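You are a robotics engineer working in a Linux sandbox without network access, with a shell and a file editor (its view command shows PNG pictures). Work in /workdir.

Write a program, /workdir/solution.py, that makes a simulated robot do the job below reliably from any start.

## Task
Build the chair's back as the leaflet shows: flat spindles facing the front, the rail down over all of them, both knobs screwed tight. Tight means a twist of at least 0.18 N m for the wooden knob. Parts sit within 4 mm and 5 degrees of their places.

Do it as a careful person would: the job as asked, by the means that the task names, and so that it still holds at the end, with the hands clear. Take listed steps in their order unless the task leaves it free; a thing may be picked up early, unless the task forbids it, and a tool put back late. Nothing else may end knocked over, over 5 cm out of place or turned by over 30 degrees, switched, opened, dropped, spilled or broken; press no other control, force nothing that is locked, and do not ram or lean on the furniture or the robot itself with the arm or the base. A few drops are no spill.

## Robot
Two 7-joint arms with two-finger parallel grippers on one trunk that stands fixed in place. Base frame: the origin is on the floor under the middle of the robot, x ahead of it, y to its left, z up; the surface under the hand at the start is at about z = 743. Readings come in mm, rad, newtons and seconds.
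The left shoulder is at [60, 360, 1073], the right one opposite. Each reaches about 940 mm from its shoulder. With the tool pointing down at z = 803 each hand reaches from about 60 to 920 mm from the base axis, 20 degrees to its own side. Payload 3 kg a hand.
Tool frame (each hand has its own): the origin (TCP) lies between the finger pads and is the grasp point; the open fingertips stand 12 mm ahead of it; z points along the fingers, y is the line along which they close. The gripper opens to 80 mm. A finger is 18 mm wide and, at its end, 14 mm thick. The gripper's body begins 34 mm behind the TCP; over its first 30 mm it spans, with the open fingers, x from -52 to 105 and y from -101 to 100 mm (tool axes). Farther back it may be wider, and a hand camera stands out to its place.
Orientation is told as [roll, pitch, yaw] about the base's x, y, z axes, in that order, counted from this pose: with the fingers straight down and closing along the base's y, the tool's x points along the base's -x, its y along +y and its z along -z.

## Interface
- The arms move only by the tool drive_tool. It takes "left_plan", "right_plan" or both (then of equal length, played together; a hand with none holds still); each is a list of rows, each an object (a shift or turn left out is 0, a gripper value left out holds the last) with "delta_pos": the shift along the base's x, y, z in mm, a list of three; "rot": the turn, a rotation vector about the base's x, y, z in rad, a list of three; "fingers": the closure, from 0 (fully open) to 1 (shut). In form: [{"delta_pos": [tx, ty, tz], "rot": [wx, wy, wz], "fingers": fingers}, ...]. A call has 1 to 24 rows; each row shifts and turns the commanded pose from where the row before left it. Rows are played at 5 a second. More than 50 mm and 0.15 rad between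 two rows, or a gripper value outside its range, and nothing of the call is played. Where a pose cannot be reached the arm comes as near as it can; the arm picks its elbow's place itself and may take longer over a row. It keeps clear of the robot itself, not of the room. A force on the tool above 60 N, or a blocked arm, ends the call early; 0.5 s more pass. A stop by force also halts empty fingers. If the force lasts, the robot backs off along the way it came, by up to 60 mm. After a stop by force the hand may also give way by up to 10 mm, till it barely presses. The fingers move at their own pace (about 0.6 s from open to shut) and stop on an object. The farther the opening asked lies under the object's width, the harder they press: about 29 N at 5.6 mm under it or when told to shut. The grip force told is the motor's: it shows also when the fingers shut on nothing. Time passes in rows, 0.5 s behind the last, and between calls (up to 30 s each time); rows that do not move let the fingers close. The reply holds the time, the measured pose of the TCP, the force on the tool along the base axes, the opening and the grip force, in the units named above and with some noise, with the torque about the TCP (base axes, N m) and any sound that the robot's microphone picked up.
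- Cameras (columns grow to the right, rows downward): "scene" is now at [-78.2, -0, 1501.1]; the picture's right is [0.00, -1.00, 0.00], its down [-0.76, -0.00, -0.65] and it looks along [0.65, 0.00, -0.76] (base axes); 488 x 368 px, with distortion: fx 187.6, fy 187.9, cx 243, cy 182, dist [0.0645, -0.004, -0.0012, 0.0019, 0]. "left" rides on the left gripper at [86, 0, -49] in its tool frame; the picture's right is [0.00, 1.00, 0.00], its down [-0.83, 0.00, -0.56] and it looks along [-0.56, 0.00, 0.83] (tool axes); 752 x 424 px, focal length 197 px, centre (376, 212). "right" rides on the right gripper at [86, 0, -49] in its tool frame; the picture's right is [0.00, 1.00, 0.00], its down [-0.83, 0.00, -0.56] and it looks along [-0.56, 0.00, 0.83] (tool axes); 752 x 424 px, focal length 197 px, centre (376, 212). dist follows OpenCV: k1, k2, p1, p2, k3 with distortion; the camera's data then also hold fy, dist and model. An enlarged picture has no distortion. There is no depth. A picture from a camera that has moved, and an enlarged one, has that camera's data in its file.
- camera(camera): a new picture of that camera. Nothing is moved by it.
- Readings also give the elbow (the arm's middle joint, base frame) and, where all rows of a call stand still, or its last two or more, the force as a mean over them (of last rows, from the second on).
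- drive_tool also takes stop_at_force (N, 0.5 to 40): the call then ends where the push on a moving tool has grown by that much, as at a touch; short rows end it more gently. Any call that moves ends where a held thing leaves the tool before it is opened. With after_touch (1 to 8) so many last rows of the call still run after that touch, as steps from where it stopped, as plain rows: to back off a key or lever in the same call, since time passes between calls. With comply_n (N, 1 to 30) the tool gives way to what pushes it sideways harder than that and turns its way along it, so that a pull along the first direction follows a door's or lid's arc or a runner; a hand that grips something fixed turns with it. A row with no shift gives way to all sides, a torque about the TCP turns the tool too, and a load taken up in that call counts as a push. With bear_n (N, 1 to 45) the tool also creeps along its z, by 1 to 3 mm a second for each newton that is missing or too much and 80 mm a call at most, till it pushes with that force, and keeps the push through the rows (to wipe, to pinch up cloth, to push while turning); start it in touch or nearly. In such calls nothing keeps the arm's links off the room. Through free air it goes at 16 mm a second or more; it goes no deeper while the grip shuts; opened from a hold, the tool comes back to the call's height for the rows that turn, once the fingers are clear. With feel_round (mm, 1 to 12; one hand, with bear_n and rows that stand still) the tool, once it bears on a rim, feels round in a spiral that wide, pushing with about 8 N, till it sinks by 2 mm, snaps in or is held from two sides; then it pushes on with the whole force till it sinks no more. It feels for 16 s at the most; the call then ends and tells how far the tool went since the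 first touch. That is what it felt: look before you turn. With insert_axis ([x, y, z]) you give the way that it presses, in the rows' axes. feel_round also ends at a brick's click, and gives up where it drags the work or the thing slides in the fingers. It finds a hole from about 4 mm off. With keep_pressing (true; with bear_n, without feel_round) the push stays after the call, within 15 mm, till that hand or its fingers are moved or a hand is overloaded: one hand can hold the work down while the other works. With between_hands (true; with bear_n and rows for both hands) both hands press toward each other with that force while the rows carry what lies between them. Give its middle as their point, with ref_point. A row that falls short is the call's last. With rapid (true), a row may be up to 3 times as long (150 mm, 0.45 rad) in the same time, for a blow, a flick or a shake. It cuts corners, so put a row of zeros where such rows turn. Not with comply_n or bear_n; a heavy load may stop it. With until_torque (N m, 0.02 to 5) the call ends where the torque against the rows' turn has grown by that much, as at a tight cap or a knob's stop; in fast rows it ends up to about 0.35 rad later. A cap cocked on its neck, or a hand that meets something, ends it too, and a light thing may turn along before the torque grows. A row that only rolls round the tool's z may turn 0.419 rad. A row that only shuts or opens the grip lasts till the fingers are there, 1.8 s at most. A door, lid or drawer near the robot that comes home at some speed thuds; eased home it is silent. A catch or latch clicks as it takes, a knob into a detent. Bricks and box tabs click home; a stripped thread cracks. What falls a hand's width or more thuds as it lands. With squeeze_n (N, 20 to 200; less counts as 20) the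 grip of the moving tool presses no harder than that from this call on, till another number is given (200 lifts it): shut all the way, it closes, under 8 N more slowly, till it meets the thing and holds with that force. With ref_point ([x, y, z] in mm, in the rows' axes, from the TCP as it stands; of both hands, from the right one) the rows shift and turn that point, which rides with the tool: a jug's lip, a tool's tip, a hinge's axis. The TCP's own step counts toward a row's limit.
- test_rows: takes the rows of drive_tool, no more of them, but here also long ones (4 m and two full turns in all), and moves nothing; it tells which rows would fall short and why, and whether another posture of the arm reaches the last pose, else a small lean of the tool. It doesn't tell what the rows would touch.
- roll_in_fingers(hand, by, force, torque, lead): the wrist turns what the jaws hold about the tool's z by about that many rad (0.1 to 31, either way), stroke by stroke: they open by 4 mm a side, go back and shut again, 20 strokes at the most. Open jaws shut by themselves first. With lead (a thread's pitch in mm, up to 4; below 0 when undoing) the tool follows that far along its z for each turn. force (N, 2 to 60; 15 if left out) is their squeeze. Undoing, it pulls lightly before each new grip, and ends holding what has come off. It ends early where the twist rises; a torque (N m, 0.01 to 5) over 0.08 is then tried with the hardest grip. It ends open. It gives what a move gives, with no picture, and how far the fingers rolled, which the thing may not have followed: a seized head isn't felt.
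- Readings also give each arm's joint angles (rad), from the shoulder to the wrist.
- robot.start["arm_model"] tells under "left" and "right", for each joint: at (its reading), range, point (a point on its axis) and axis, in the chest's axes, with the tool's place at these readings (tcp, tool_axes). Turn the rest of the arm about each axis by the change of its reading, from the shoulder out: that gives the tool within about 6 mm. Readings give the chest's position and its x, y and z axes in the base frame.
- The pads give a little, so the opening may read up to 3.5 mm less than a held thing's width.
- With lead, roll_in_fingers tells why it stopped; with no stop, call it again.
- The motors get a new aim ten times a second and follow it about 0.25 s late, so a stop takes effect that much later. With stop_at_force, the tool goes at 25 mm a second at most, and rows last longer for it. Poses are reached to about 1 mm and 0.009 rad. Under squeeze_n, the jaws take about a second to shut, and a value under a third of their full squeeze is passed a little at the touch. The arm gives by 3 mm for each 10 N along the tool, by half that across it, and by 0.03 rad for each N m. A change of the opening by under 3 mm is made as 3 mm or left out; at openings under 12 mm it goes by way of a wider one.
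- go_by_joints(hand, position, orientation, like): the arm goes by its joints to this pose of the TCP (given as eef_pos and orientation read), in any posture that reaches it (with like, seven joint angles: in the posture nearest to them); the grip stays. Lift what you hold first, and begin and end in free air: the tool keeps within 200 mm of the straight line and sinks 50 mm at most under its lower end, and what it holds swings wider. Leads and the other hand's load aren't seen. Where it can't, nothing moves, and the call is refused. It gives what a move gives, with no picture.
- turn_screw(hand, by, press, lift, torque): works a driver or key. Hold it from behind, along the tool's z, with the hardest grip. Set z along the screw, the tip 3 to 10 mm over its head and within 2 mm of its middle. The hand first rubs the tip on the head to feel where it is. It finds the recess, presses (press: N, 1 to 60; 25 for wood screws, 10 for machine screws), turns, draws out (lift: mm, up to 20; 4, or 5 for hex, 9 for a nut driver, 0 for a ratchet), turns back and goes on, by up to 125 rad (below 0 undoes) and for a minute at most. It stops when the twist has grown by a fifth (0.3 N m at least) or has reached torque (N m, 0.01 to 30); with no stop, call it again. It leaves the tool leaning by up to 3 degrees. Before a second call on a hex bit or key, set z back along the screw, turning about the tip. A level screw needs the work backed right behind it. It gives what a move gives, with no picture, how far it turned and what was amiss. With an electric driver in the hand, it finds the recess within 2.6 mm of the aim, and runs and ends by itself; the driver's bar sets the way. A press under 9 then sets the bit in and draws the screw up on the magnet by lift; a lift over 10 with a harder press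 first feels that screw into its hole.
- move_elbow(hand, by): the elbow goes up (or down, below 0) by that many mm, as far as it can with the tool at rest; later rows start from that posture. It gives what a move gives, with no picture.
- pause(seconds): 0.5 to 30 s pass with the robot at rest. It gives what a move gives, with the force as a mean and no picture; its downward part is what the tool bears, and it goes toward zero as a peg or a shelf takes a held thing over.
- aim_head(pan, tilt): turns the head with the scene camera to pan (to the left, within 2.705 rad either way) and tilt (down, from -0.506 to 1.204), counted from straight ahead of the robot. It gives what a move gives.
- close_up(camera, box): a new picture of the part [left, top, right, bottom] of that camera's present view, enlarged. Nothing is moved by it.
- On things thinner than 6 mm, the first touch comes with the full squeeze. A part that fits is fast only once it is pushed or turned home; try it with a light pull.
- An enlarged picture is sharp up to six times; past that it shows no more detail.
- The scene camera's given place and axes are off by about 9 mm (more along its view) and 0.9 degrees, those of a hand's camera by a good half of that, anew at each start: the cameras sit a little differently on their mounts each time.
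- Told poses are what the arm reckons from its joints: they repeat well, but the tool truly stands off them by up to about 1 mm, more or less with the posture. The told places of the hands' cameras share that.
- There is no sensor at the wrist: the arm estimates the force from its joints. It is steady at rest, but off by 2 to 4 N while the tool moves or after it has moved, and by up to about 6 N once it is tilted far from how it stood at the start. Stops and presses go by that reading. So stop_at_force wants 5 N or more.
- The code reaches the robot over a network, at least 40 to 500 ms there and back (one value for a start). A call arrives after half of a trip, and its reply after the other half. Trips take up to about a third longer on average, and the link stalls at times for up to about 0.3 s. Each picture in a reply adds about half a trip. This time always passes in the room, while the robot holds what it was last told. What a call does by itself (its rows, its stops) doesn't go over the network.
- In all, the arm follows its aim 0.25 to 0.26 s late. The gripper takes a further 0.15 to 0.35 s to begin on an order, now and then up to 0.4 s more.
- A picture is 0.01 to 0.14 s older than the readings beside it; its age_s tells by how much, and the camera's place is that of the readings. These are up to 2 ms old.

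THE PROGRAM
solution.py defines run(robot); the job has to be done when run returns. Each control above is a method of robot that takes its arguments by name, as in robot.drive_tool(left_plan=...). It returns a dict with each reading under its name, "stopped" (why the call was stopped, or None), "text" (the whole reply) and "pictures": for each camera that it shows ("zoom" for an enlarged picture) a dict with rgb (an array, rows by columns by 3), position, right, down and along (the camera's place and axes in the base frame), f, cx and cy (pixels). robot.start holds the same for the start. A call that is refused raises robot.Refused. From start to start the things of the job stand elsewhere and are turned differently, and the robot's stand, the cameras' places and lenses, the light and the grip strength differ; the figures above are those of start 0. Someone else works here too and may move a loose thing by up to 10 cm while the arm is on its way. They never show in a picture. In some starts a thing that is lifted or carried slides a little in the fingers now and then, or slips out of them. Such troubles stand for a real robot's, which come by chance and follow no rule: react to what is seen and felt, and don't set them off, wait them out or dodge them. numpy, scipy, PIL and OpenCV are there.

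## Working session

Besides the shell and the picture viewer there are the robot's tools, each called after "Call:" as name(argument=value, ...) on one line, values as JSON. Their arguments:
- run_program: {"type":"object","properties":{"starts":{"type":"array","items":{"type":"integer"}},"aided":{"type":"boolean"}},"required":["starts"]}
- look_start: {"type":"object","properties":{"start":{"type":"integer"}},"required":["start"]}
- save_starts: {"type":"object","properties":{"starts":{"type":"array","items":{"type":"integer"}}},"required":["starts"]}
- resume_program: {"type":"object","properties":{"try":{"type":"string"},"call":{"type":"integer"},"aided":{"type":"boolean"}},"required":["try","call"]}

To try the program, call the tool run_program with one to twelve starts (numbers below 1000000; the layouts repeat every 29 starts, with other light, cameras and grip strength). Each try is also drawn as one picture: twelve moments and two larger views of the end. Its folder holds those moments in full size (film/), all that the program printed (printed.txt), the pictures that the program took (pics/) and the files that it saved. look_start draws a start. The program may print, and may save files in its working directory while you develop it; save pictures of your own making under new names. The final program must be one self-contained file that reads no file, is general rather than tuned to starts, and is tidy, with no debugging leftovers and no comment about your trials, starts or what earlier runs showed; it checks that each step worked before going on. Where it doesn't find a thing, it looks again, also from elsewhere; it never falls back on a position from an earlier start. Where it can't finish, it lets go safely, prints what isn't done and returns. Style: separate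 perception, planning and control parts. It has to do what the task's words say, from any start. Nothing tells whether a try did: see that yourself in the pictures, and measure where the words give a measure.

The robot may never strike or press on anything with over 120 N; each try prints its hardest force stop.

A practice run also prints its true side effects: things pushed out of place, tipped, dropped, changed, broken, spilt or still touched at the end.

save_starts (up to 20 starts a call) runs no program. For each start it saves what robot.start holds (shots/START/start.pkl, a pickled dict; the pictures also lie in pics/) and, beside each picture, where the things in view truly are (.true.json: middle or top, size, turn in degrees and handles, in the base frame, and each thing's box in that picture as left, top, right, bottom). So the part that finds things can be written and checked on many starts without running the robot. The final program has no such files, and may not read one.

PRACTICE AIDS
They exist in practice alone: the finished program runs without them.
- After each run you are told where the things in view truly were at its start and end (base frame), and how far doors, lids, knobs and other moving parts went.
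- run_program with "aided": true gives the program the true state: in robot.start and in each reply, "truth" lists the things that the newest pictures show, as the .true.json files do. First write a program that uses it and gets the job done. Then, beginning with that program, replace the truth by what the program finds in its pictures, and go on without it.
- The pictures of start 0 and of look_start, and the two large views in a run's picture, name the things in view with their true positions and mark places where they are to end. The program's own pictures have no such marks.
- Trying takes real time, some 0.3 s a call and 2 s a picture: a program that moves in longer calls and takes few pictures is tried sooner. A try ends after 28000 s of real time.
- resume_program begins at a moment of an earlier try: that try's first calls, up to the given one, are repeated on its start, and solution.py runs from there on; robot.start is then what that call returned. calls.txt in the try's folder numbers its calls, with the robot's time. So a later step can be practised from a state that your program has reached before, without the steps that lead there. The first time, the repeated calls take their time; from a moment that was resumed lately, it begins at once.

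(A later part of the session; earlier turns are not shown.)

```bash
cd /workdir && cat src/c3_survey.py src/d1_kin.py src/d2_route.py
```

```text
class Chart:
    """A level plane over the working area, as a grid, and what the views show at each of its cells."""

    LOW, HIGH = np.array([100.0, -850.0]), np.array([1200.0, 900.0])

    def __init__(self, views, height, step, known=()):
        self.step = step
        xs, ys = (np.arange(low, high, step) for low, high in zip(self.LOW, self.HIGH))
        self.points = np.stack(np.meshgrid(xs, ys, [height], indexing="ij"), -1)[:, :, 0]
        ahead = np.all(np.abs(self.points[..., :2] - (600, 0)) < (220, 520), -1)
        self.seen, self.table, self.foreign = np.zeros((3, len(xs), len(ys)), bool)
        for view in views:
            pixels = view.project(self.points)
            solids = [box_corners(*blind) for blind in view.blinds] + [p for thing in known for p in thing.pieces()]
            inside = view.contains(pixels) & (view.depth(self.points) > 50)
            seen = inside & (read_at(cv2.dilate(view.cover(solids), np.ones((5, 5), np.uint8)), pixels) == 0)
            if not (seen & ahead).any():
                continue
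            warmth = read_at(view.tones, pixels)[..., 1]
            cold = np.percentile(warmth[seen & ahead], 20)
            self.seen |= seen
            self.table |= seen & (warmth < cold + max(0.17, -0.6 * cold))
            self.foreign |= seen & (warmth < max(cold + 0.42, 0.18))
        self.wood = self.seen & ~self.foreign

    def table_top(self):
        """The cells within the table's outer border."""
        labels, _ = ndimage.label(ndimage.binary_opening(self.table, iterations=int(15 / self.step) + 1))
        sizes = np.bincount(labels.ravel()) * self.step ** 2
        cells = np.argwhere((labels > 0) & (sizes[labels] > 150 ** 2))[:, ::-1].astype(np.int32)
        top = np.zeros(self.table.shape, np.uint8)
        if len(cells):
            cv2.fillConvexPoly(top, cv2.boxPoints(cv2.minAreaRect(cells)).astype(np.int32), 1)
        return top > 0

    def footprint(self, thing, size):
        """The cells that a thing covers, on a square patch around the origin."""
        mask = np.zeros((2 * size + 1, 2 * size + 1), np.uint8)
        for piece in thing.pieces():
            cells = np.rint((piece[:, 1::-1] / self.step + size) * 16).astype(np.int32)
            cv2.fillConvexPoly(mask, cv2.convexHull(cells), 1, shift=4)
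        return mask > 0


def spans_and_yaws(kind, up, step):
    """How far a resting thing reaches from its middle, how high it is, and the yaws worth trying."""
    points = carry(resting(kind, up, np.zeros(3), 0.0), np.vstack(SHAPES[kind].bodies[0]))
    radius = np.linalg.norm(points[:, :2], axis=1).max()
    if kind == "knob" and abs(up[2]) > 0.99:
        return radius, points[:, 2].max(), [0.0]
    return radius, points[:, 2].max(), np.arange(0, np.pi if kind == "block" else 2 * np.pi, 2 * step / radius)


def peaks(scores, count, distance):
    """The indices (yaw, row, column) of the best scores that differ clearly in place or yaw."""
    found = []
    for _ in range(count):
        k, i, j = np.unravel_index(np.argmax(scores), scores.shape)
        if scores[k, i, j] <= 0:
            break
        found.append((k, i, j))
        alike = np.arange(k - len(scores) // 8, k + len(scores) // 8 + 1) % len(scores)
        scores[alike, max(0, i - distance):i + distance + 1, max(0, j - distance):j + distance + 1] = 0
    return found


def guesses_on_table(kind, up, views, table, known):
    """Poses at which a kind of thing would cover wood-coloured cells with bare table around them."""
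    step = {"seat": 10.0, "block": 6.0, "rail": 5.0}.get(kind, 3.0)
    radius, height, yaws = spans_and_yaws(kind, up, step)
    chart = Chart(views, table + 0.6 * height, step, known)
    gap = 0.4 * height + step
    size = int((radius + gap) / step) + 4
    within = np.pad(np.where(chart.wood, 1, -1.0 * chart.seen), size).astype(np.float32)
    around = np.pad(np.where(chart.table, 1, 0.5 - chart.seen), size).astype(np.float32)
    scores = []
    for yaw in yaws:
        body = chart.footprint(Thing(kind, resting(kind, up, np.zeros(3), yaw)), size)
        border = np.abs(ndimage.distance_transform_edt(~body) - gap / step - 1.5) < 1.5
        wooden, free = (cv2.matchTemplate(values, (mask / mask.sum()).astype(np.float32), cv2.TM_CCORR)
                        for values, mask in ((within, body), (around, border)))
        scores.append((wooden + free - 0.8) * (wooden > 0.25))
    return [resting(kind, up, (*chart.points[i, j, :2], table), yaws[k])
            for k, i, j in peaks(np.array(scores), 4, int(max(20, radius / 3) / step))]


def play_of(thing, slack):
    """The ways in which a thing that is not held may differ from its pose, if that is off by about `slack` mm."""
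    if thing.kind in SPINDLES and thing.state != "loose":
        return Play(thing.pose @ shift(12 * EZ), (slack, slack, 0.8), (0.02, 0.02, 0.2 * (thing.kind == "flat")))
    if thing.kind == "rail" and tilt_of(thing.pose) < 0.2:
        return Play(thing.pose, (2.5 * slack, slack, 0.6), (0, 0, slack / 150))
    length = np.ptp(thing.shape.points, axis=0).max()
    spins = thing.kind != "knob" or 0.2 < tilt_of(thing.pose) < 3
    return Play(shift(thing.middle), (slack, slack, 0.6), (0, 0, spins * 1.6 * slack / length))


def find(kind, views, table, known):
    """The thing of a kind that lies on the table and is none of the known ones; None if there is none."""
    fits = []
    for up in WAYS_UP[kind]:
        guesses = [Thing(kind, pose) for pose in guesses_on_table(kind, up, views, table, known)]
        fits += [fit(guess, views, play_of(guess, 5.0), known, 3) for guess in guesses]
        if fits and best(fits).match > 0.8 and kind != "flat":
            break
    return best(fits).thing if fits and best(fits).match > 0.55 else None


def find_seat(views, table):
    """The seat, roughly, in views whose cameras need not be calibrated; None if it does not show."""
    guesses = [Thing("seat", pose) for pose in guesses_on_table("seat", EZ, views, table, [])]
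    fits = [fit(guess, views[:1], Play(guess.pose @ shift(SEAT_MIDDLE), (12, 12, 8), (0.01, 0.01, 0.06)), tries=3)
            for guess in guesses]
    if not fits or best(fits).match < 0.5:
        return None
    pose = best(fits).thing.pose
    return Thing("seat", upright(pose[:3, 3], bearing(pose[:3, 0])))


def find_in_block(block, views, known):
    """The spindles that stand in the block's slots."""
    spindles = []
    for place, slot in enumerate(BLOCK_SLOTS):
        foot = block.pose @ shift(slot - BLOCK_DEPTH * EZ)
        guesses = [Thing("round", foot, "standing", block, place)]
        guesses += [Thing("flat", foot @ turn(yaw * EZ), "standing", block, place) for yaw in np.arange(6) * np.pi / 6]
        found = best(fit(guess, views, play_of(guess, 1.0), known, 1) for guess in guesses)
        if found.match > 0.5:
            spindles.append(found.thing)
    return spindles


def find_clutter(views, table, known):
    """Boxes over whatever else stands on the table, such as the leaflet; they are lower near its border."""
    chart = Chart(views, table, 10.0, known)
    taken = ndimage.binary_opening(chart.table_top() & chart.seen & ~chart.table, np.ones((7, 7)))
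    inland = ndimage.distance_transform_edt(~chart.table) * chart.step
    boxes = []
    for inset, height in ((0, 70), (25, 150), (55, 280)):
        labels, _ = ndimage.label((taken & (inland > inset))[:, ::3], [[0, 1, 0]] * 3)
        for rows, columns in ndimage.find_objects(labels):
            first, last = chart.points[[rows.start, rows.stop - 1], 3 * columns.start]
            boxes.append(box(first - (2, 15, 0), last + (2, 15, height)))
    return boxes


# ======================================================================================
# Planning
# ======================================================================================


class Kinematics:
    """The chain of one arm: where its links are, and which joint angles follow a path."""

    LIMIT_MARGIN = 0.07
    STRETCH_MARGIN = 5.0

    def __init__(self, model, chest):
        self.rest = np.array(model["at"], float)
        self.low, self.high = np.array(model["range"], float).T
        self.points = carry(chest, model["point"])
        self.axes = unit(np.array(model["axis"], float) @ chest[:3, :3].T)
        self.tool = shift(carry(chest, model["tcp"]))
        self.tool[:3, :3] = chest[:3, :3] @ Rotation.from_matrix(np.array(model["tool_axes"]).T).as_matrix()
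        self.shoulder = self.points[0]
        self.span = np.linalg.norm(np.diff(self.points[[0, 3, 4]], axis=0), axis=1).sum()

    def might_reach(self, pose):
        return np.linalg.norm(pose[:3, 3] - 207 * pose[:3, 2] - self.shoulder) < self.span + 88

    def forward(self, joints):
        """The pose of the tool, and a point on and the direction of each joint's axis."""
        rotation, origin = np.eye(3), np.zeros(3)
        points, axes = np.empty((7, 3)), np.empty((7, 3))
        for i, change in enumerate(joints - self.rest):
            points[i], axes[i] = rotation @ self.points[i] + origin, rotation @ self.axes[i]
            rotation = rotation @ cv2.Rodrigues(self.axes[i] * change)[0]
            origin = points[i] - rotation @ self.points[i]
        pose = shift(origin)
        pose[:3, :3] = rotation
        return pose @ self.tool, points, axes

    def solve(self, pose, joints):
        """Joint angles for a pose near the given ones, with the elbow up; None if out of reach."""
        low, high = self.low + self.LIMIT_MARGIN, self.high - self.LIMIT_MARGIN
        for attempt in range(14):
            tool, points, axes = self.forward(joints)
            error = np.r_[(pose[:3, 3] - tool[:3, 3]) / 400, cv2.Rodrigues(pose[:3, :3] @ tool[:3, :3].T)[0].ravel()]
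            if np.abs(error).max() < 1e-3:
                stretched = np.linalg.norm(points[4] - points[0]) > self.span - self.STRETCH_MARGIN
                return None if stretched else joints
            jacobian = np.vstack([np.cross(axes, tool[:3, 3] - points).T / 400, axes.T])
            solver = jacobian.T @ np.linalg.inv(jacobian @ jacobian.T + 1e-3 * np.eye(6))
            ease = 0.5 * (np.clip(joints, low + 0.2, high - 0.2) - joints)
            ease[2] -= 0.1 * joints[2] * (attempt < 2)
            step = solver @ error + (ease - solver @ (jacobian @ ease)) * (attempt < 8)
            joints = np.clip(joints + step / max(1.0, np.abs(step).max() / 0.4), low, high)
        return None

    def follow(self, poses, joints):
        """Joint angles for each pose of a path; None if the arm cannot follow it."""
        postures = []
        for pose in poses:
            joints = self.solve(pose, joints)
            if joints is None:
                return None
            postures.append(joints)
        return postures

    def strain(self, joints):
        """0 for an easy posture, rising to about 1 at a joint's limit or at full stretch."""
        points = self.forward(joints)[1]
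        slack = np.minimum(joints - self.low, self.high - joints).min()
        stretch = np.linalg.norm(points[4] - points[0]) - self.span
        return max(0.0, 1 - slack / 0.6) + max(0.0, 1 + stretch / 40)

    def balls(self, joints):
        """Balls (x, y, z, radius) that cover the forearm and the wrist."""
        tool, points, axes = self.forward(joints)
        elbow, wrist, back = points[3], points[4], -tool[:3, 2]
        forearm = axes[4] * np.sign(axes[4] @ (elbow - wrist))
        balls = [(*elbow, 85), (*(tool[:3, 3] + 150 * back), 50), (*(tool[:3, 3] + 225 * back), 62)]
        balls += [(*(wrist + reach * forearm), 62) for reach in (0, 60, 120, 180, 240, 300)]
        balls += [(*(wrist + reach * forearm + side * axes[5]), 48) for reach in (0, 70, 140) for side in (-70, 70)]
        return np.array(balls)


class Obstacles:
    """Rounded boxes and the table, with the clearance that balls have from them."""

    def __init__(self, boxes, table):
        self.table = table
        self.centres = np.array([frame[:3, 3] for frame, _, _ in boxes]).reshape(-1, 3)
        self.axes = np.array([frame[:3, :3] for frame, _, _ in boxes]).reshape(-1, 3, 3)
        self.halves = np.array([half for _, half, _ in boxes]).reshape(-1, 3)
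        self.radii = np.array([radius for _, _, radius in boxes])
        self.bounds = np.einsum("kij,kj->ki", np.abs(self.axes), self.halves) + self.radii[:, None]

    def clearance(self, balls, enough=40.0):
        centres, radii = balls[:, :3], balls[:, 3]
        least = min(enough, (centres[:, 2] - radii).min() - self.table)
        offsets = centres[:, None] - self.centres
        i, k = np.nonzero(np.all(np.abs(offsets) < self.bounds + (radii + enough)[:, None, None], -1))
        if len(i) == 0:
            return least
        beyond = np.abs(np.einsum("ni,nij->nj", offsets[i, k], self.axes[k])) - self.halves[k]
        distance = np.linalg.norm(np.maximum(beyond, 0), axis=1) + np.minimum(beyond.max(1), 0)
        return min(least, (distance - radii[i] - self.radii[k]).min())


def moved_balls(pose, balls):
    return np.c_[carry(pose, balls[:, :3]), balls[:, 3]]


def tool_pose(position, yaw, pitch=0.0, roll=0.0):
    """The tool heading along `yaw`; a positive pitch swings the fingers forward from straight down."""
    return upright(position, yaw) @ turn([roll, -pitch, 0.0]) @ FINGERS_DOWN


def path_through(start, vias, goal, laps=0, step=44.0, swing=0.135):
    """Poses along straight legs, one for each row. The tool turns evenly on the longest leg."""
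    (yaw0, lean0), (yaw1, lean1) = yaw_and_lean(start @ FINGERS_DOWN), yaw_and_lean(goal @ FINGERS_DOWN)
    yaw = wrap(yaw1 - yaw0) + 2 * np.pi * laps

    def attitude(share):
        return turn((yaw0 + share * yaw) * EZ) @ turn(lean0 + share * (lean1 - lean0)) @ FINGERS_DOWN

    rate = max(gap_between(attitude(t), attitude(t + 0.05))[1] / 0.05 for t in (0.0, 0.5, 0.95))
    stops = np.array([start[:3, 3], *vias, goal[:3, 3]])
    lengths = np.linalg.norm(np.diff(stops, axis=0), axis=1)
    turning = int(np.argmax(np.linalg.norm(np.diff(stops[:, :2], axis=0), axis=1)))
    poses = []
    for leg, length in enumerate(lengths):
        count = int(np.ceil(max(length / step, rate / swing * (leg == turning), 1e-3)))
        for t in np.arange(1, count + 1) / count:
            share = t if leg == turning else float(leg > turning)
            poses.append(shift(stops[leg] + t * (stops[leg + 1] - stops[leg])) @ attitude(share))
        if leg < len(lengths) - 1:
            poses.append(poses[-1])
    return poses


class Router:
    """Finds poses and paths on which one arm, with what it holds, touches nothing."""

    MARGIN = 16.0

    def __init__(self, kinematics, obstacles, opening, load=None):
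        self.kinematics, self.obstacles = kinematics, obstacles
        self.body = np.vstack([PALM_BALLS, finger_balls(opening)] + ([] if load is None else [load]))
        self.strains = {}

    def hand_clearance(self, pose):
        return self.obstacles.clearance(moved_balls(pose, self.body))

    def arm_clearance(self, joints):
        return self.obstacles.clearance(self.kinematics.balls(joints))

    def postures(self, pose):
        """The postures in which the arm can stand at a pose, coming from its resting one."""
        chain = self.kinematics
        if not chain.might_reach(pose):
            return []
        found = []
        for laps in self.laps(chain.tool, chain.rest, pose):
            joints = chain.follow(path_through(chain.tool, [], pose, laps, 200.0, 0.5), chain.rest)
            if joints is not None and self.arm_clearance(joints[-1]) > 0:
                found.append(joints[-1])
        return found

    def strain(self, pose):
        """How awkward a pose is for the arm: 0 at ease, about 1 at a limit, infinite out of reach."""
        key = tuple(np.rint(pose[:3] * (50, 50, 50, 0.5)).ravel())
        if key not in self.strains:
            self.strains[key] = min(map(self.kinematics.strain, self.postures(pose)), default=np.inf)
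        return self.strains[key]

    def strain_above(self, pose, height):
        """The strain of going straight down to a pose from a height above it."""
        strain = self.strain(pose)
        return strain if strain == np.inf else max(strain, self.strain(raised(pose, height)))

    def laps(self, start, joints, goal):
        """Whole turns to add to the shortest turn so that the last joint may stay in its range."""
        chain = self.kinematics
        yaw = wrap(yaw_and_lean(goal @ FINGERS_DOWN)[0] - yaw_and_lean(start @ FINGERS_DOWN)[0])
        sweep = wrap(bearing(goal[:3, 3] - chain.shoulder) - bearing(start[:3, 3] - chain.shoulder))
        middle, half = (chain.high[6] + chain.low[6]) / 2, (chain.high[6] - chain.low[6]) / 2
        off = {laps: abs(joints[6] + np.sign(chain.axes[6, 2]) * (yaw + 2 * np.pi * laps - sweep) - middle)
               for laps in (0, -1, 1)}
        return [laps for laps in sorted(off, key=off.get) if off[laps] < half + 0.3]

    def is_free(self, start, poses):
        """Whether the hand keeps its distance on a path; near both ends it may be as close as it is there."""
        ends = [(pose, min(self.hand_clearance(pose), self.MARGIN) - 2.5) for pose in (start, poses[-1])]
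        for i in sorted(range(len(poses)), key=lambda i: (i % 4, i)):
            margin = min(self.MARGIN, *(base + 0.15 * np.linalg.norm(poses[i][:3, 3] - end[:3, 3])
                                        for end, base in ends))
            if self.hand_clearance(poses[i]) < margin:
                return False
        return True

    def detours(self, position, other):
        """Via points near one end of a move: none, to the sides, and above it."""
        inward = unit((self.kinematics.shoulder - position) * (1, 1, 0))
        beyond = max(0.0, np.linalg.norm((self.kinematics.shoulder - position)[:2]) - 680)
        rises = sorted({40.0, 110.0, 220.0, 300.0, max(40.0, other[2] - position[2])})
        offsets = [rise * EZ for rise in rises] + list(ring(75.0, 12.0, 8))
        offsets += [rise * EZ + beyond * inward for rise in rises if beyond > 20]
        return [[]] + [[position + offset] for offset in offsets if position[2] + offset[2] < 1330]

    def route(self, start, joints, goal):
        """The shortest free path that the arm can follow, as poses for rows; None if there is none."""
        if self.hand_clearance(goal) < -1 or not self.postures(goal):
            return None
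        a, b = start[:3, 3], goal[:3, 3]
        ways = [first + last for first in self.detours(a, b) for last in self.detours(b, a)]
        ways.sort(key=lambda vias: np.linalg.norm(np.diff([a, *vias, b], axis=0), axis=1).sum() + 30 * len(vias))
        least = min(0.0, self.arm_clearance(joints) - 3)
        for laps in self.laps(start, joints, goal):
            for vias in ways:
                if not self.is_free(start, path_through(start, vias, goal, laps, 14.0, 0.09)):
                    continue
                poses = path_through(start, vias, goal, laps)
                postures = self.kinematics.follow(poses, joints)
                if postures is not None and min(map(self.arm_clearance, postures)) > least:
                    return poses
        return None
```

```bash
cd /workdir && cat src/d3_world.py src/d4_plan.py src/e1_rig.py
```

```text
@dataclass
class Target:
    """Where to put a thing, in the frame of its base, and how far above that it is clear of it."""
    base: Thing
    local: np.ndarray
    state: str
    place: int = None
    depth: float = 0.0
    cost: float = 0.0

    @property
    def pose(self):
        return self.base.pose @ self.local

    @property
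    def hover(self):
        return self.depth + 17.0


class World:
    """What is known of the things on the table, and the places that are open to them."""

    SPINS = np.arange(24) * np.pi / 12

    def __init__(self):
        self.seat = None
        self.things = []
        self.clutter = [box((150, -900, 0), (1300, 900, TABLE_HEIGHT + 250))]

    @property
    def table(self):
        return self.seat.pose[2, 3] - SEAT_THICKNESS if self.seat else TABLE_HEIGHT

    def every(self, kind, *states):
        return [thing for thing in self.things if thing.kind == kind and (not states or thing.state in states)]

    def move(self, thing, pose):
        """Gives a thing a new pose; what it bears goes along."""
        motion = pose @ inverse(thing.pose)
        for other in self.things:
            if other is thing or other.base is thing:
                other.pose = motion @ other.pose

    def boxes(self, without=()):
        things = [thing for thing in self.things if thing not in without]
        return self.clutter + [part for thing in things for part in thing.boxes()]

    def is_vacant(self, base, place, thing):
        kinds = SPINDLES if thing.kind in SPINDLES else (thing.kind,)
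        return not any(other is not thing and other.kind in kinds and other.base is base and other.place == place
                       for other in self.things)

    def places_for(self, thing):
        """The places in the chair that a part could go to."""
        spins = (0, np.pi) if thing.kind == "flat" else self.SPINS
        if thing.kind == "rail":
            return [Target(self.seat, shift(SHOULDER_HEIGHT * EZ), "fitted", 0, STUD_HEIGHT - SHOULDER_HEIGHT)]
        if thing.kind == "knob":
            height = SHOULDER_HEIGHT + RAIL_HEIGHT + THREAD_LENGTH
            return [Target(self.seat, upright(post + height * EZ, spin), "fitted", place, STUD_HEIGHT - height)
                    for place, post in enumerate(POSTS) if self.is_vacant(self.seat, place, thing) for spin in spins]
        ways = {place: np.linalg.norm(carry(self.seat.pose, hole) - thing.middle) for place, hole in enumerate(HOLES)
                if HOLE_KINDS[place] == thing.kind and self.is_vacant(self.seat, place, thing)}
        return [Target(self.seat, upright(HOLES[place] - SPINDLE_DEPTH * EZ, spin), "fitted", place, SPINDLE_DEPTH,
                       (max(ways.values()) - way) / 200) for place, way in ways.items() for spin in spins]

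    def stands_for(self, thing):
        """The holes in which a spindle could stand for a while."""
        rows = [(self.seat, HOLES, SPINDLE_DEPTH)] + [(block, BLOCK_SLOTS, BLOCK_DEPTH) for block in self.every("block")]
        return [Target(base, upright(hole - depth * EZ, spin), "standing", place, depth, 1.0 * (base is not self.seat))
                for base, holes, depth in rows for place, hole in enumerate(holes)
                if thing.kind in SPINDLES and self.is_vacant(base, place, thing) for spin in self.SPINS[::2]]

    def rests_for(self, thing):
        """Spots on the seat's top where a part could lie for a while."""
        around = Obstacles(self.boxes([thing]), self.table)
        ways = [WAYS_UP[thing.kind][0]] + [thing.pose[2, :3]] * (thing.kind in SPINDLES and thing.state == "loose")
        targets = []
        for up, x, y, spin in itertools.product(ways, (0, -110, 110), (-170, -260), self.SPINS[::2]):
            target = Target(self.seat, resting(thing.kind, up, (x, y, 0), spin), "loose", depth=15.0)
            inner = (carry(target.local, thing.shape.balls[:, :3]) + (x, y, 0)) / 2
            borne = np.all(np.abs(inner[:, :2] - SEAT_MIDDLE[:2]) < (190, 160))
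            if borne and around.clearance(moved_balls(raised(target.pose, 25), thing.shape.balls)) > 18:
                targets.append(target)
        return targets


@dataclass
class Grasp:
    """The pose of a thing in the tool's frame, its width there, and the opening to come and go with."""
    grip: np.ndarray
    width: float
    opening: float
    cost: float

    def tool_at(self, pose):
        return pose @ inverse(self.grip)


def grasps_of(thing):
    """The ways to take a thing from above as it now stands or lies."""
    def grasp(tool, room, cost):
        grip = inverse(tool) @ thing.pose
        width = width_between_pads(thing.kind, grip)
        return Grasp(grip, width, width + room, cost)

    axis = thing.pose[:3, 2]
    pitches = (0, 0.28, -0.28, 0.55, -0.55)
    if thing.kind == "rail":
        centre = carry(thing.pose, RAIL_HEIGHT / 2 * EZ) + 5 * EZ
        grasps = [grasp(tool_pose(centre, bearing(thing.pose[:3, 0]) + flip, pitch), 24, 3 * abs(pitch))
                  for flip in (0, np.pi) for pitch in (0, 0.15, -0.15, 0.3, -0.3)]
    elif axis[2] > 0.9:
        centre = carry(thing.pose, (KNOB_GRIP if thing.kind == "knob" else 177) * EZ)
        grasps = [grasp(tool_pose(centre, bearing(thing.pose[:3, 0]) + spin, pitch), 21,
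                        2.5 * abs(pitch) + (thing.kind == "flat") * 0.6 * np.cos(spin) ** 2)
                  for spin in World.SPINS for pitch in pitches if thing.kind != "flat" or abs(np.sin(spin)) > 0.6]
    else:
        floor = thing.points[:, 2].min()
        spots = {"knob": [(16, 0)], "round": [(170, 0), (145, 0), (118, 0.2), (56, 1.0), (35, 1.5)],
                 "flat": [(171, 0), (124, 0.5), (95, 0.8), (70, 1.0), (50, 1.0), (25, 2.0)]}[thing.kind]
        grasps = []
        for (along, cost), flip, pitch in itertools.product(spots, (0, np.pi), pitches):
            lowest = tool_pose(np.zeros(3), bearing(axis) + flip, pitch)
            centre = carry(thing.pose, along * EZ)
            tip = carry(lowest, [(-6, 0, 12), (6, 0, 12)])[:, 2].min()
            centre[2] = max(centre[2], floor + 0.8 - tip)
            grasps.append(grasp(shift(centre) @ lowest, 12, cost + 1.5 * abs(pitch)))
    body = Obstacles(thing.shape.boxes, -np.inf)
    return [one for one in grasps if body.clearance(moved_balls(inverse(one.grip), PALM_BALLS)) > 3]


def width_between_pads(kind, grip):
    """How far the fingers stay apart when they shut on a thing that has this pose in the tool's frame."""
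    if kind in ("rail", "knob"):
        return 30.0 if kind == "knob" else float(np.abs(grip[1, 1:3]) @ (RAIL_WIDTH, RAIL_HEIGHT))
    along = inverse(grip)[2, 3] + np.array([-7, 0, 7])
    across = abs(grip[1, 0]) > 0.7
    profile = ROUND_PROFILE if kind == "round" else [(60, 5.8), (126, 16.2 if across else 5.3), (154, 5.8), (155, 4.5)]
    return 2 * float(np.interp(along, *np.array(profile).T).max())


def rise_over(thing):
    """How far above its grasp the hand waits to look at a thing."""
    if thing.state != "loose":
        return 50.0
    return {"rail": 170.0, "knob": 65.0}.get(thing.kind, 120.0)


@dataclass
class Transfer:
    """A plan to take a thing and put it somewhere with one hand."""
    arm: "Arm"
    thing: Thing
    grasp: Grasp
    target: Target
    cost: float


class Planner:
    """Chooses hands, grasps, places and viewpoints for the world as it stands."""

    TRUNK = box((-200, -170, 0), (120, 170, 1550), 60)

    def __init__(self, world, arms):
        self.world, self.arms = world, arms
        self.routers, self.efforts = {}, {}

    def router(self, arm, opening, without):
        key = (arm.name, round(opening), id(without))
        if key not in self.routers:
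            obstacles = Obstacles(self.world.boxes([without]) + [self.TRUNK], self.world.table)
            self.routers[key] = Router(arm.kinematics, obstacles, opening)
        return self.routers[key]

    def route(self, arm, goal, opening, beside=None):
        """Poses for rows that take an arm, with what it holds, past the things and the arm `beside` it."""
        boxes = self.world.boxes([arm.held]) + [self.TRUNK] + (beside.boxes() if beside else [])
        load = moved_balls(arm.grip, arm.held.shape.balls) if arm.held else None
        return Router(arm.kinematics, Obstacles(boxes, self.world.table), opening, load).route(arm.aim, arm.joints, goal)

    def crowding(self, arm, router, pose, state):
        """A quick cost for a tool pose: how close things are, and how far the hand is twisted."""
        key = (id(router), state, *np.rint(pose[:3] * (50, 50, 50, 0.5)).ravel())
        if key not in self.efforts:
            low = 12.0 * (state == "loose")
            gap = -1.0
            if arm.kinematics.might_reach(pose):
                gap = min(router.hand_clearance(raised(pose, low + height)) for height in (0, 20, 45))
            heading = yaw_and_lean(pose @ FINGERS_DOWN)[0] - bearing(pose[:3, 3] - arm.kinematics.shoulder)
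            misses = sum(np.less(gap_between(pose, missed), (70, 0.2)).all() for missed in arm.missed)
            self.efforts[key] = np.inf if gap < 2 else (
                max(0.0, 11 - gap) / 5 + 0.06 * wrap(heading + 0.7 * SIDE[arm.name]) ** 2 + 3 * misses)
        return self.efforts[key]

    def transfers(self, thing, targets, stand_in=None, held_by=None):
        """Yields the ways to bring a thing to one of the targets, the best first.

        `stand_in` is the thing as it would lie later; `held_by` is an arm that holds it already."""
        source = stand_in or thing
        choices = [(held_by, held_by.grasp)] if held_by else itertools.product(self.arms, grasps_of(source))
        queue, order = [], itertools.count()
        for arm, grasp in choices:
            router = self.router(arm, grasp.opening, thing)
            cost = 0 if held_by else grasp.cost + self.crowding(arm, router, grasp.tool_at(source.pose), source.state)
            heapq.heappush(queue, (cost, next(order), "reach the thing", arm, grasp, None))
        while queue and queue[0][0] < np.inf:
            cost, _, check, arm, grasp, target = heapq.heappop(queue)
            router = self.router(arm, grasp.opening, thing)
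            take = grasp.tool_at(source.pose)
            if check == "reach the thing":
                cost += 0 if held_by else 2 * router.strain_above(take, rise_over(source))
                heapq.heappush(queue, (cost, next(order), "room at the target", arm, grasp, None))
            elif check == "room at the target":
                for target in targets:
                    put = grasp.tool_at(target.pose)
                    extra = target.cost + self.crowding(arm, router, put, target.state)
                    extra += 0.1 * (1 - put[:3, 0] @ take[:3, 0])
                    heapq.heappush(queue, (cost + extra, next(order), "reach the target", arm, grasp, target))
            elif check == "reach the target":
                cost += 2 * router.strain_above(grasp.tool_at(target.pose), target.hover)
                heapq.heappush(queue, (cost, next(order), None, arm, grasp, target))
            else:
                yield Transfer(arm, thing, grasp, target, cost)

    def direct(self, thing, stand_in=None):
        return next(self.transfers(thing, self.world.places_for(thing), stand_in), None)

    def by_way_of(self, thing, targets):
        """The best transfer to one of some stopovers from which the thing can then go to its place."""
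        found, tried = [], set()
        for first in self.transfers(thing, targets):
            if len(found) >= 5 or len(tried) >= 60:
                break
            if id(first.target) not in tried:
                tried.add(id(first.target))
                second = self.direct(thing, Thing(thing.kind, first.target.pose, first.target.state))
                if second:
                    found.append(replace(first, cost=first.cost + second.cost + 2.5))
        return min(found, key=lambda transfer: transfer.cost, default=None)

    def next_transfer(self, things):
        """The next transfer toward getting one of some like parts to its place; None if there is none."""
        options = [transfer for transfer in map(self.direct, things) if transfer]
        for thing, stopovers in itertools.product(things, (self.world.stands_for, self.world.rests_for)):
            if not any(transfer.cost < 5 for transfer in options):
                options += filter(None, [self.by_way_of(thing, stopovers(thing))])
        return min(options, key=lambda transfer: transfer.cost - 2 * (transfer.thing.base in (None, self.world.seat)),
                   default=None)

    def screwing_pose(self, knob):
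        """The arm and the tool pose for turning a knob on its stud, with their cost; None if neither reaches."""
        centre = carry(knob.pose, KNOB_GRIP * EZ)
        options = []
        for arm, twist in itertools.product(self.arms, (0, 0.5, -0.5, 1.0, -1.0)):
            router = self.router(arm, 50, knob)
            pose = tool_pose(centre, bearing(centre - arm.kinematics.shoulder) - 0.7 * SIDE[arm.name] + twist)
            cost = max(self.crowding(arm, router, pose @ turn(roll * EZ), "loose") for roll in (-1.2, -0.6, 0, 0.6, 1.2))
            if cost < np.inf:
                options.append((cost + 2 * router.strain_above(pose, 45), arm, pose))
        return min((option for option in options if option[0] < np.inf), key=lambda option: option[0], default=None)


# ======================================================================================
# Control
# ======================================================================================


class Trouble(Exception):
    """A step did not come out as planned; the job looks again and tries anew."""


class Arm:
    """What is known of one arm: its readings, the pose it was told, and what it holds."""

    def __init__(self, name, start):
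        self.name = name
        chest = shift(start["chest position"])
        chest[:3, :3] = Rotation.from_matrix(np.array(start["chest axes"]).T).as_matrix()
        self.kinematics = Kinematics(start["arm_model"][name], chest)
        self.held, self.grasp = None, None
        self.missed = []
        self.read(start)
        self.aim = self.pose

    def read(self, reply):
        attitude = Rotation.from_euler("xyz", reply[f"{self.name}_orientation"]).as_rotvec()
        self.pose = shift(reply[f"{self.name}_eef_pos"]) @ turn(attitude) @ FINGERS_DOWN
        self.joints = np.array(reply[f"{self.name}_joint angles"], float)
        self.opening = reply[f"{self.name}_opening"]
        self.force = np.array(reply[f"{self.name}_wrist_force"], float)
        self.torque = np.array(reply[f"{self.name}_torque"], float)
        if self.held is not None:
            self.held.pose = self.pose @ self.grip

    @property
    def grip(self):
        return self.grasp.grip

    @property
    def position(self):
        return self.pose[:3, 3]

    def boxes(self):
        """Rounded boxes around the forearm, the hand and its camera."""
        balls = [(shift(ball[:3]), np.zeros(3), ball[3]) for ball in self.kinematics.balls(self.joints)]
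        return balls + moved_boxes(self.pose, hand_boxes(self.opening) + [box((30, -25, -98), (115, 25, -35))])


class Rig:
    """The robot's controls and cameras, in terms of poses and views."""

    MAX_ROWS, MAX_ZOOM = 24, 6.0

    def __init__(self, robot):
        self.robot = robot
        self.arms = {name: Arm(name, robot.start) for name in HANDS}
        self.lenses = robot.start["pictures"]
        self.seats = {name: inverse(self.arms[name].pose) @ told_pose(self.lenses[name]) for name in HANDS}
        self.mounts = {name: np.eye(4) for name in self.lenses}

    def call(self, control, **arguments):
        try:
            reply = getattr(self.robot, control)(**arguments)
        except self.robot.Refused as refusal:
            raise Trouble(f"{control} was refused: {refusal}") from None
        for arm in self.arms.values():
            if f"{arm.name}_eef_pos" in reply:
                arm.read(reply)
        return reply

    def drive(self, paths, openings=None, **options):
        """Plays a list of tool poses for each arm in `paths`; gives why it stopped, or None."""
        count = max(len(poses) for poses in paths.values())
        for first in range(0, count, self.MAX_ROWS):
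            plans, aims = {}, {}
            for arm, poses in paths.items():
                rows, aim = [], arm.aim
                for i in range(first, min(count, first + self.MAX_ROWS)):
                    pose = poses[min(i, len(poses) - 1)]
                    rows.append({"delta_pos": (pose[:3, 3] - aim[:3, 3]).tolist(),
                                 "rot": rotvec_of(pose @ inverse(aim)).tolist()})
                    aim = pose
                if openings and arm in openings:
                    rows[0]["fingers"] = float(np.clip(1 - openings[arm] / 80, 0, 1))
                plans[f"{arm.name}_plan"], aims[arm] = rows, aim
            stopped = self.call("drive_tool", **plans, **options)["stopped"]
            for arm, aim in aims.items():
                distance, angle = gap_between(aim, arm.pose)
                yielded = stopped or "bear_n" in options or "comply_n" in options
                arm.aim = arm.pose if yielded or distance > 6 or angle > 0.05 else aim
            if stopped:
                return stopped
        return None

    def camera_at(self, name):
        lens = self.lenses[name]
        told = self.arms[name].pose @ self.seats[name] if name in HANDS else told_pose(lens)
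        return View(name, told, lens["f"], (lens["cx"], lens["cy"]), lens["rgb"], self.mounts[name])

    def photograph(self, name, points, margin=10.0, tiles=1):
        """A view of the given points and `margin` mm around them, as sharp as so many pictures allow."""
        camera = self.camera_at(name)
        points = np.reshape(points, (-1, 3))
        pixels = camera.project(points)
        border = (1.3 * margin * camera.focal / np.maximum(camera.depth(points), 40.0))[:, None]
        return self.photograph_box(name, (pixels - border).min(0), (pixels + border).max(0), tiles)

    def photograph_box(self, name, low, high, tiles):
        size = np.array(self.lenses[name]["rgb"].shape[1::-1], float)
        low = np.clip(low, 0, size - 1)
        high = np.clip(high, low + 1, size)

        def zoom_of(grid):
            return max(1.0, min(self.MAX_ZOOM, *(size / ((high - low) / grid + 4))))

        grids = [np.array(g) for g in itertools.product(range(1, tiles + 1), repeat=2) if g[0] * g[1] <= tiles]
        grid = max(grids, key=lambda g: zoom_of(g) * 0.9 ** g.prod())
        tile = np.minimum(np.ceil(size / zoom_of(grid)), size)
        span = np.minimum(np.maximum(high - low, tile), size)
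        first = np.clip((low + high - span) / 2, 0, size - span)
        pictures = []
        for index in itertools.product(*map(range, grid)):
            corner = np.floor(first + np.array(index) * (span - tile) / np.maximum(grid - 1, 1))
            part = [int(n) for n in (*corner, *(corner + tile))]
            pictures.append(self.call("close_up", camera=name, box=part)["pictures"]["zoom"])
        blinds = [part for arm in self.arms.values()
                  for part in (moved_boxes(arm.pose, hand_boxes(arm.opening)) if arm.name == name else arm.boxes())]
        return View(name, told_pose(pictures[-1]), *stitch(pictures), self.mounts[name], blinds)
```

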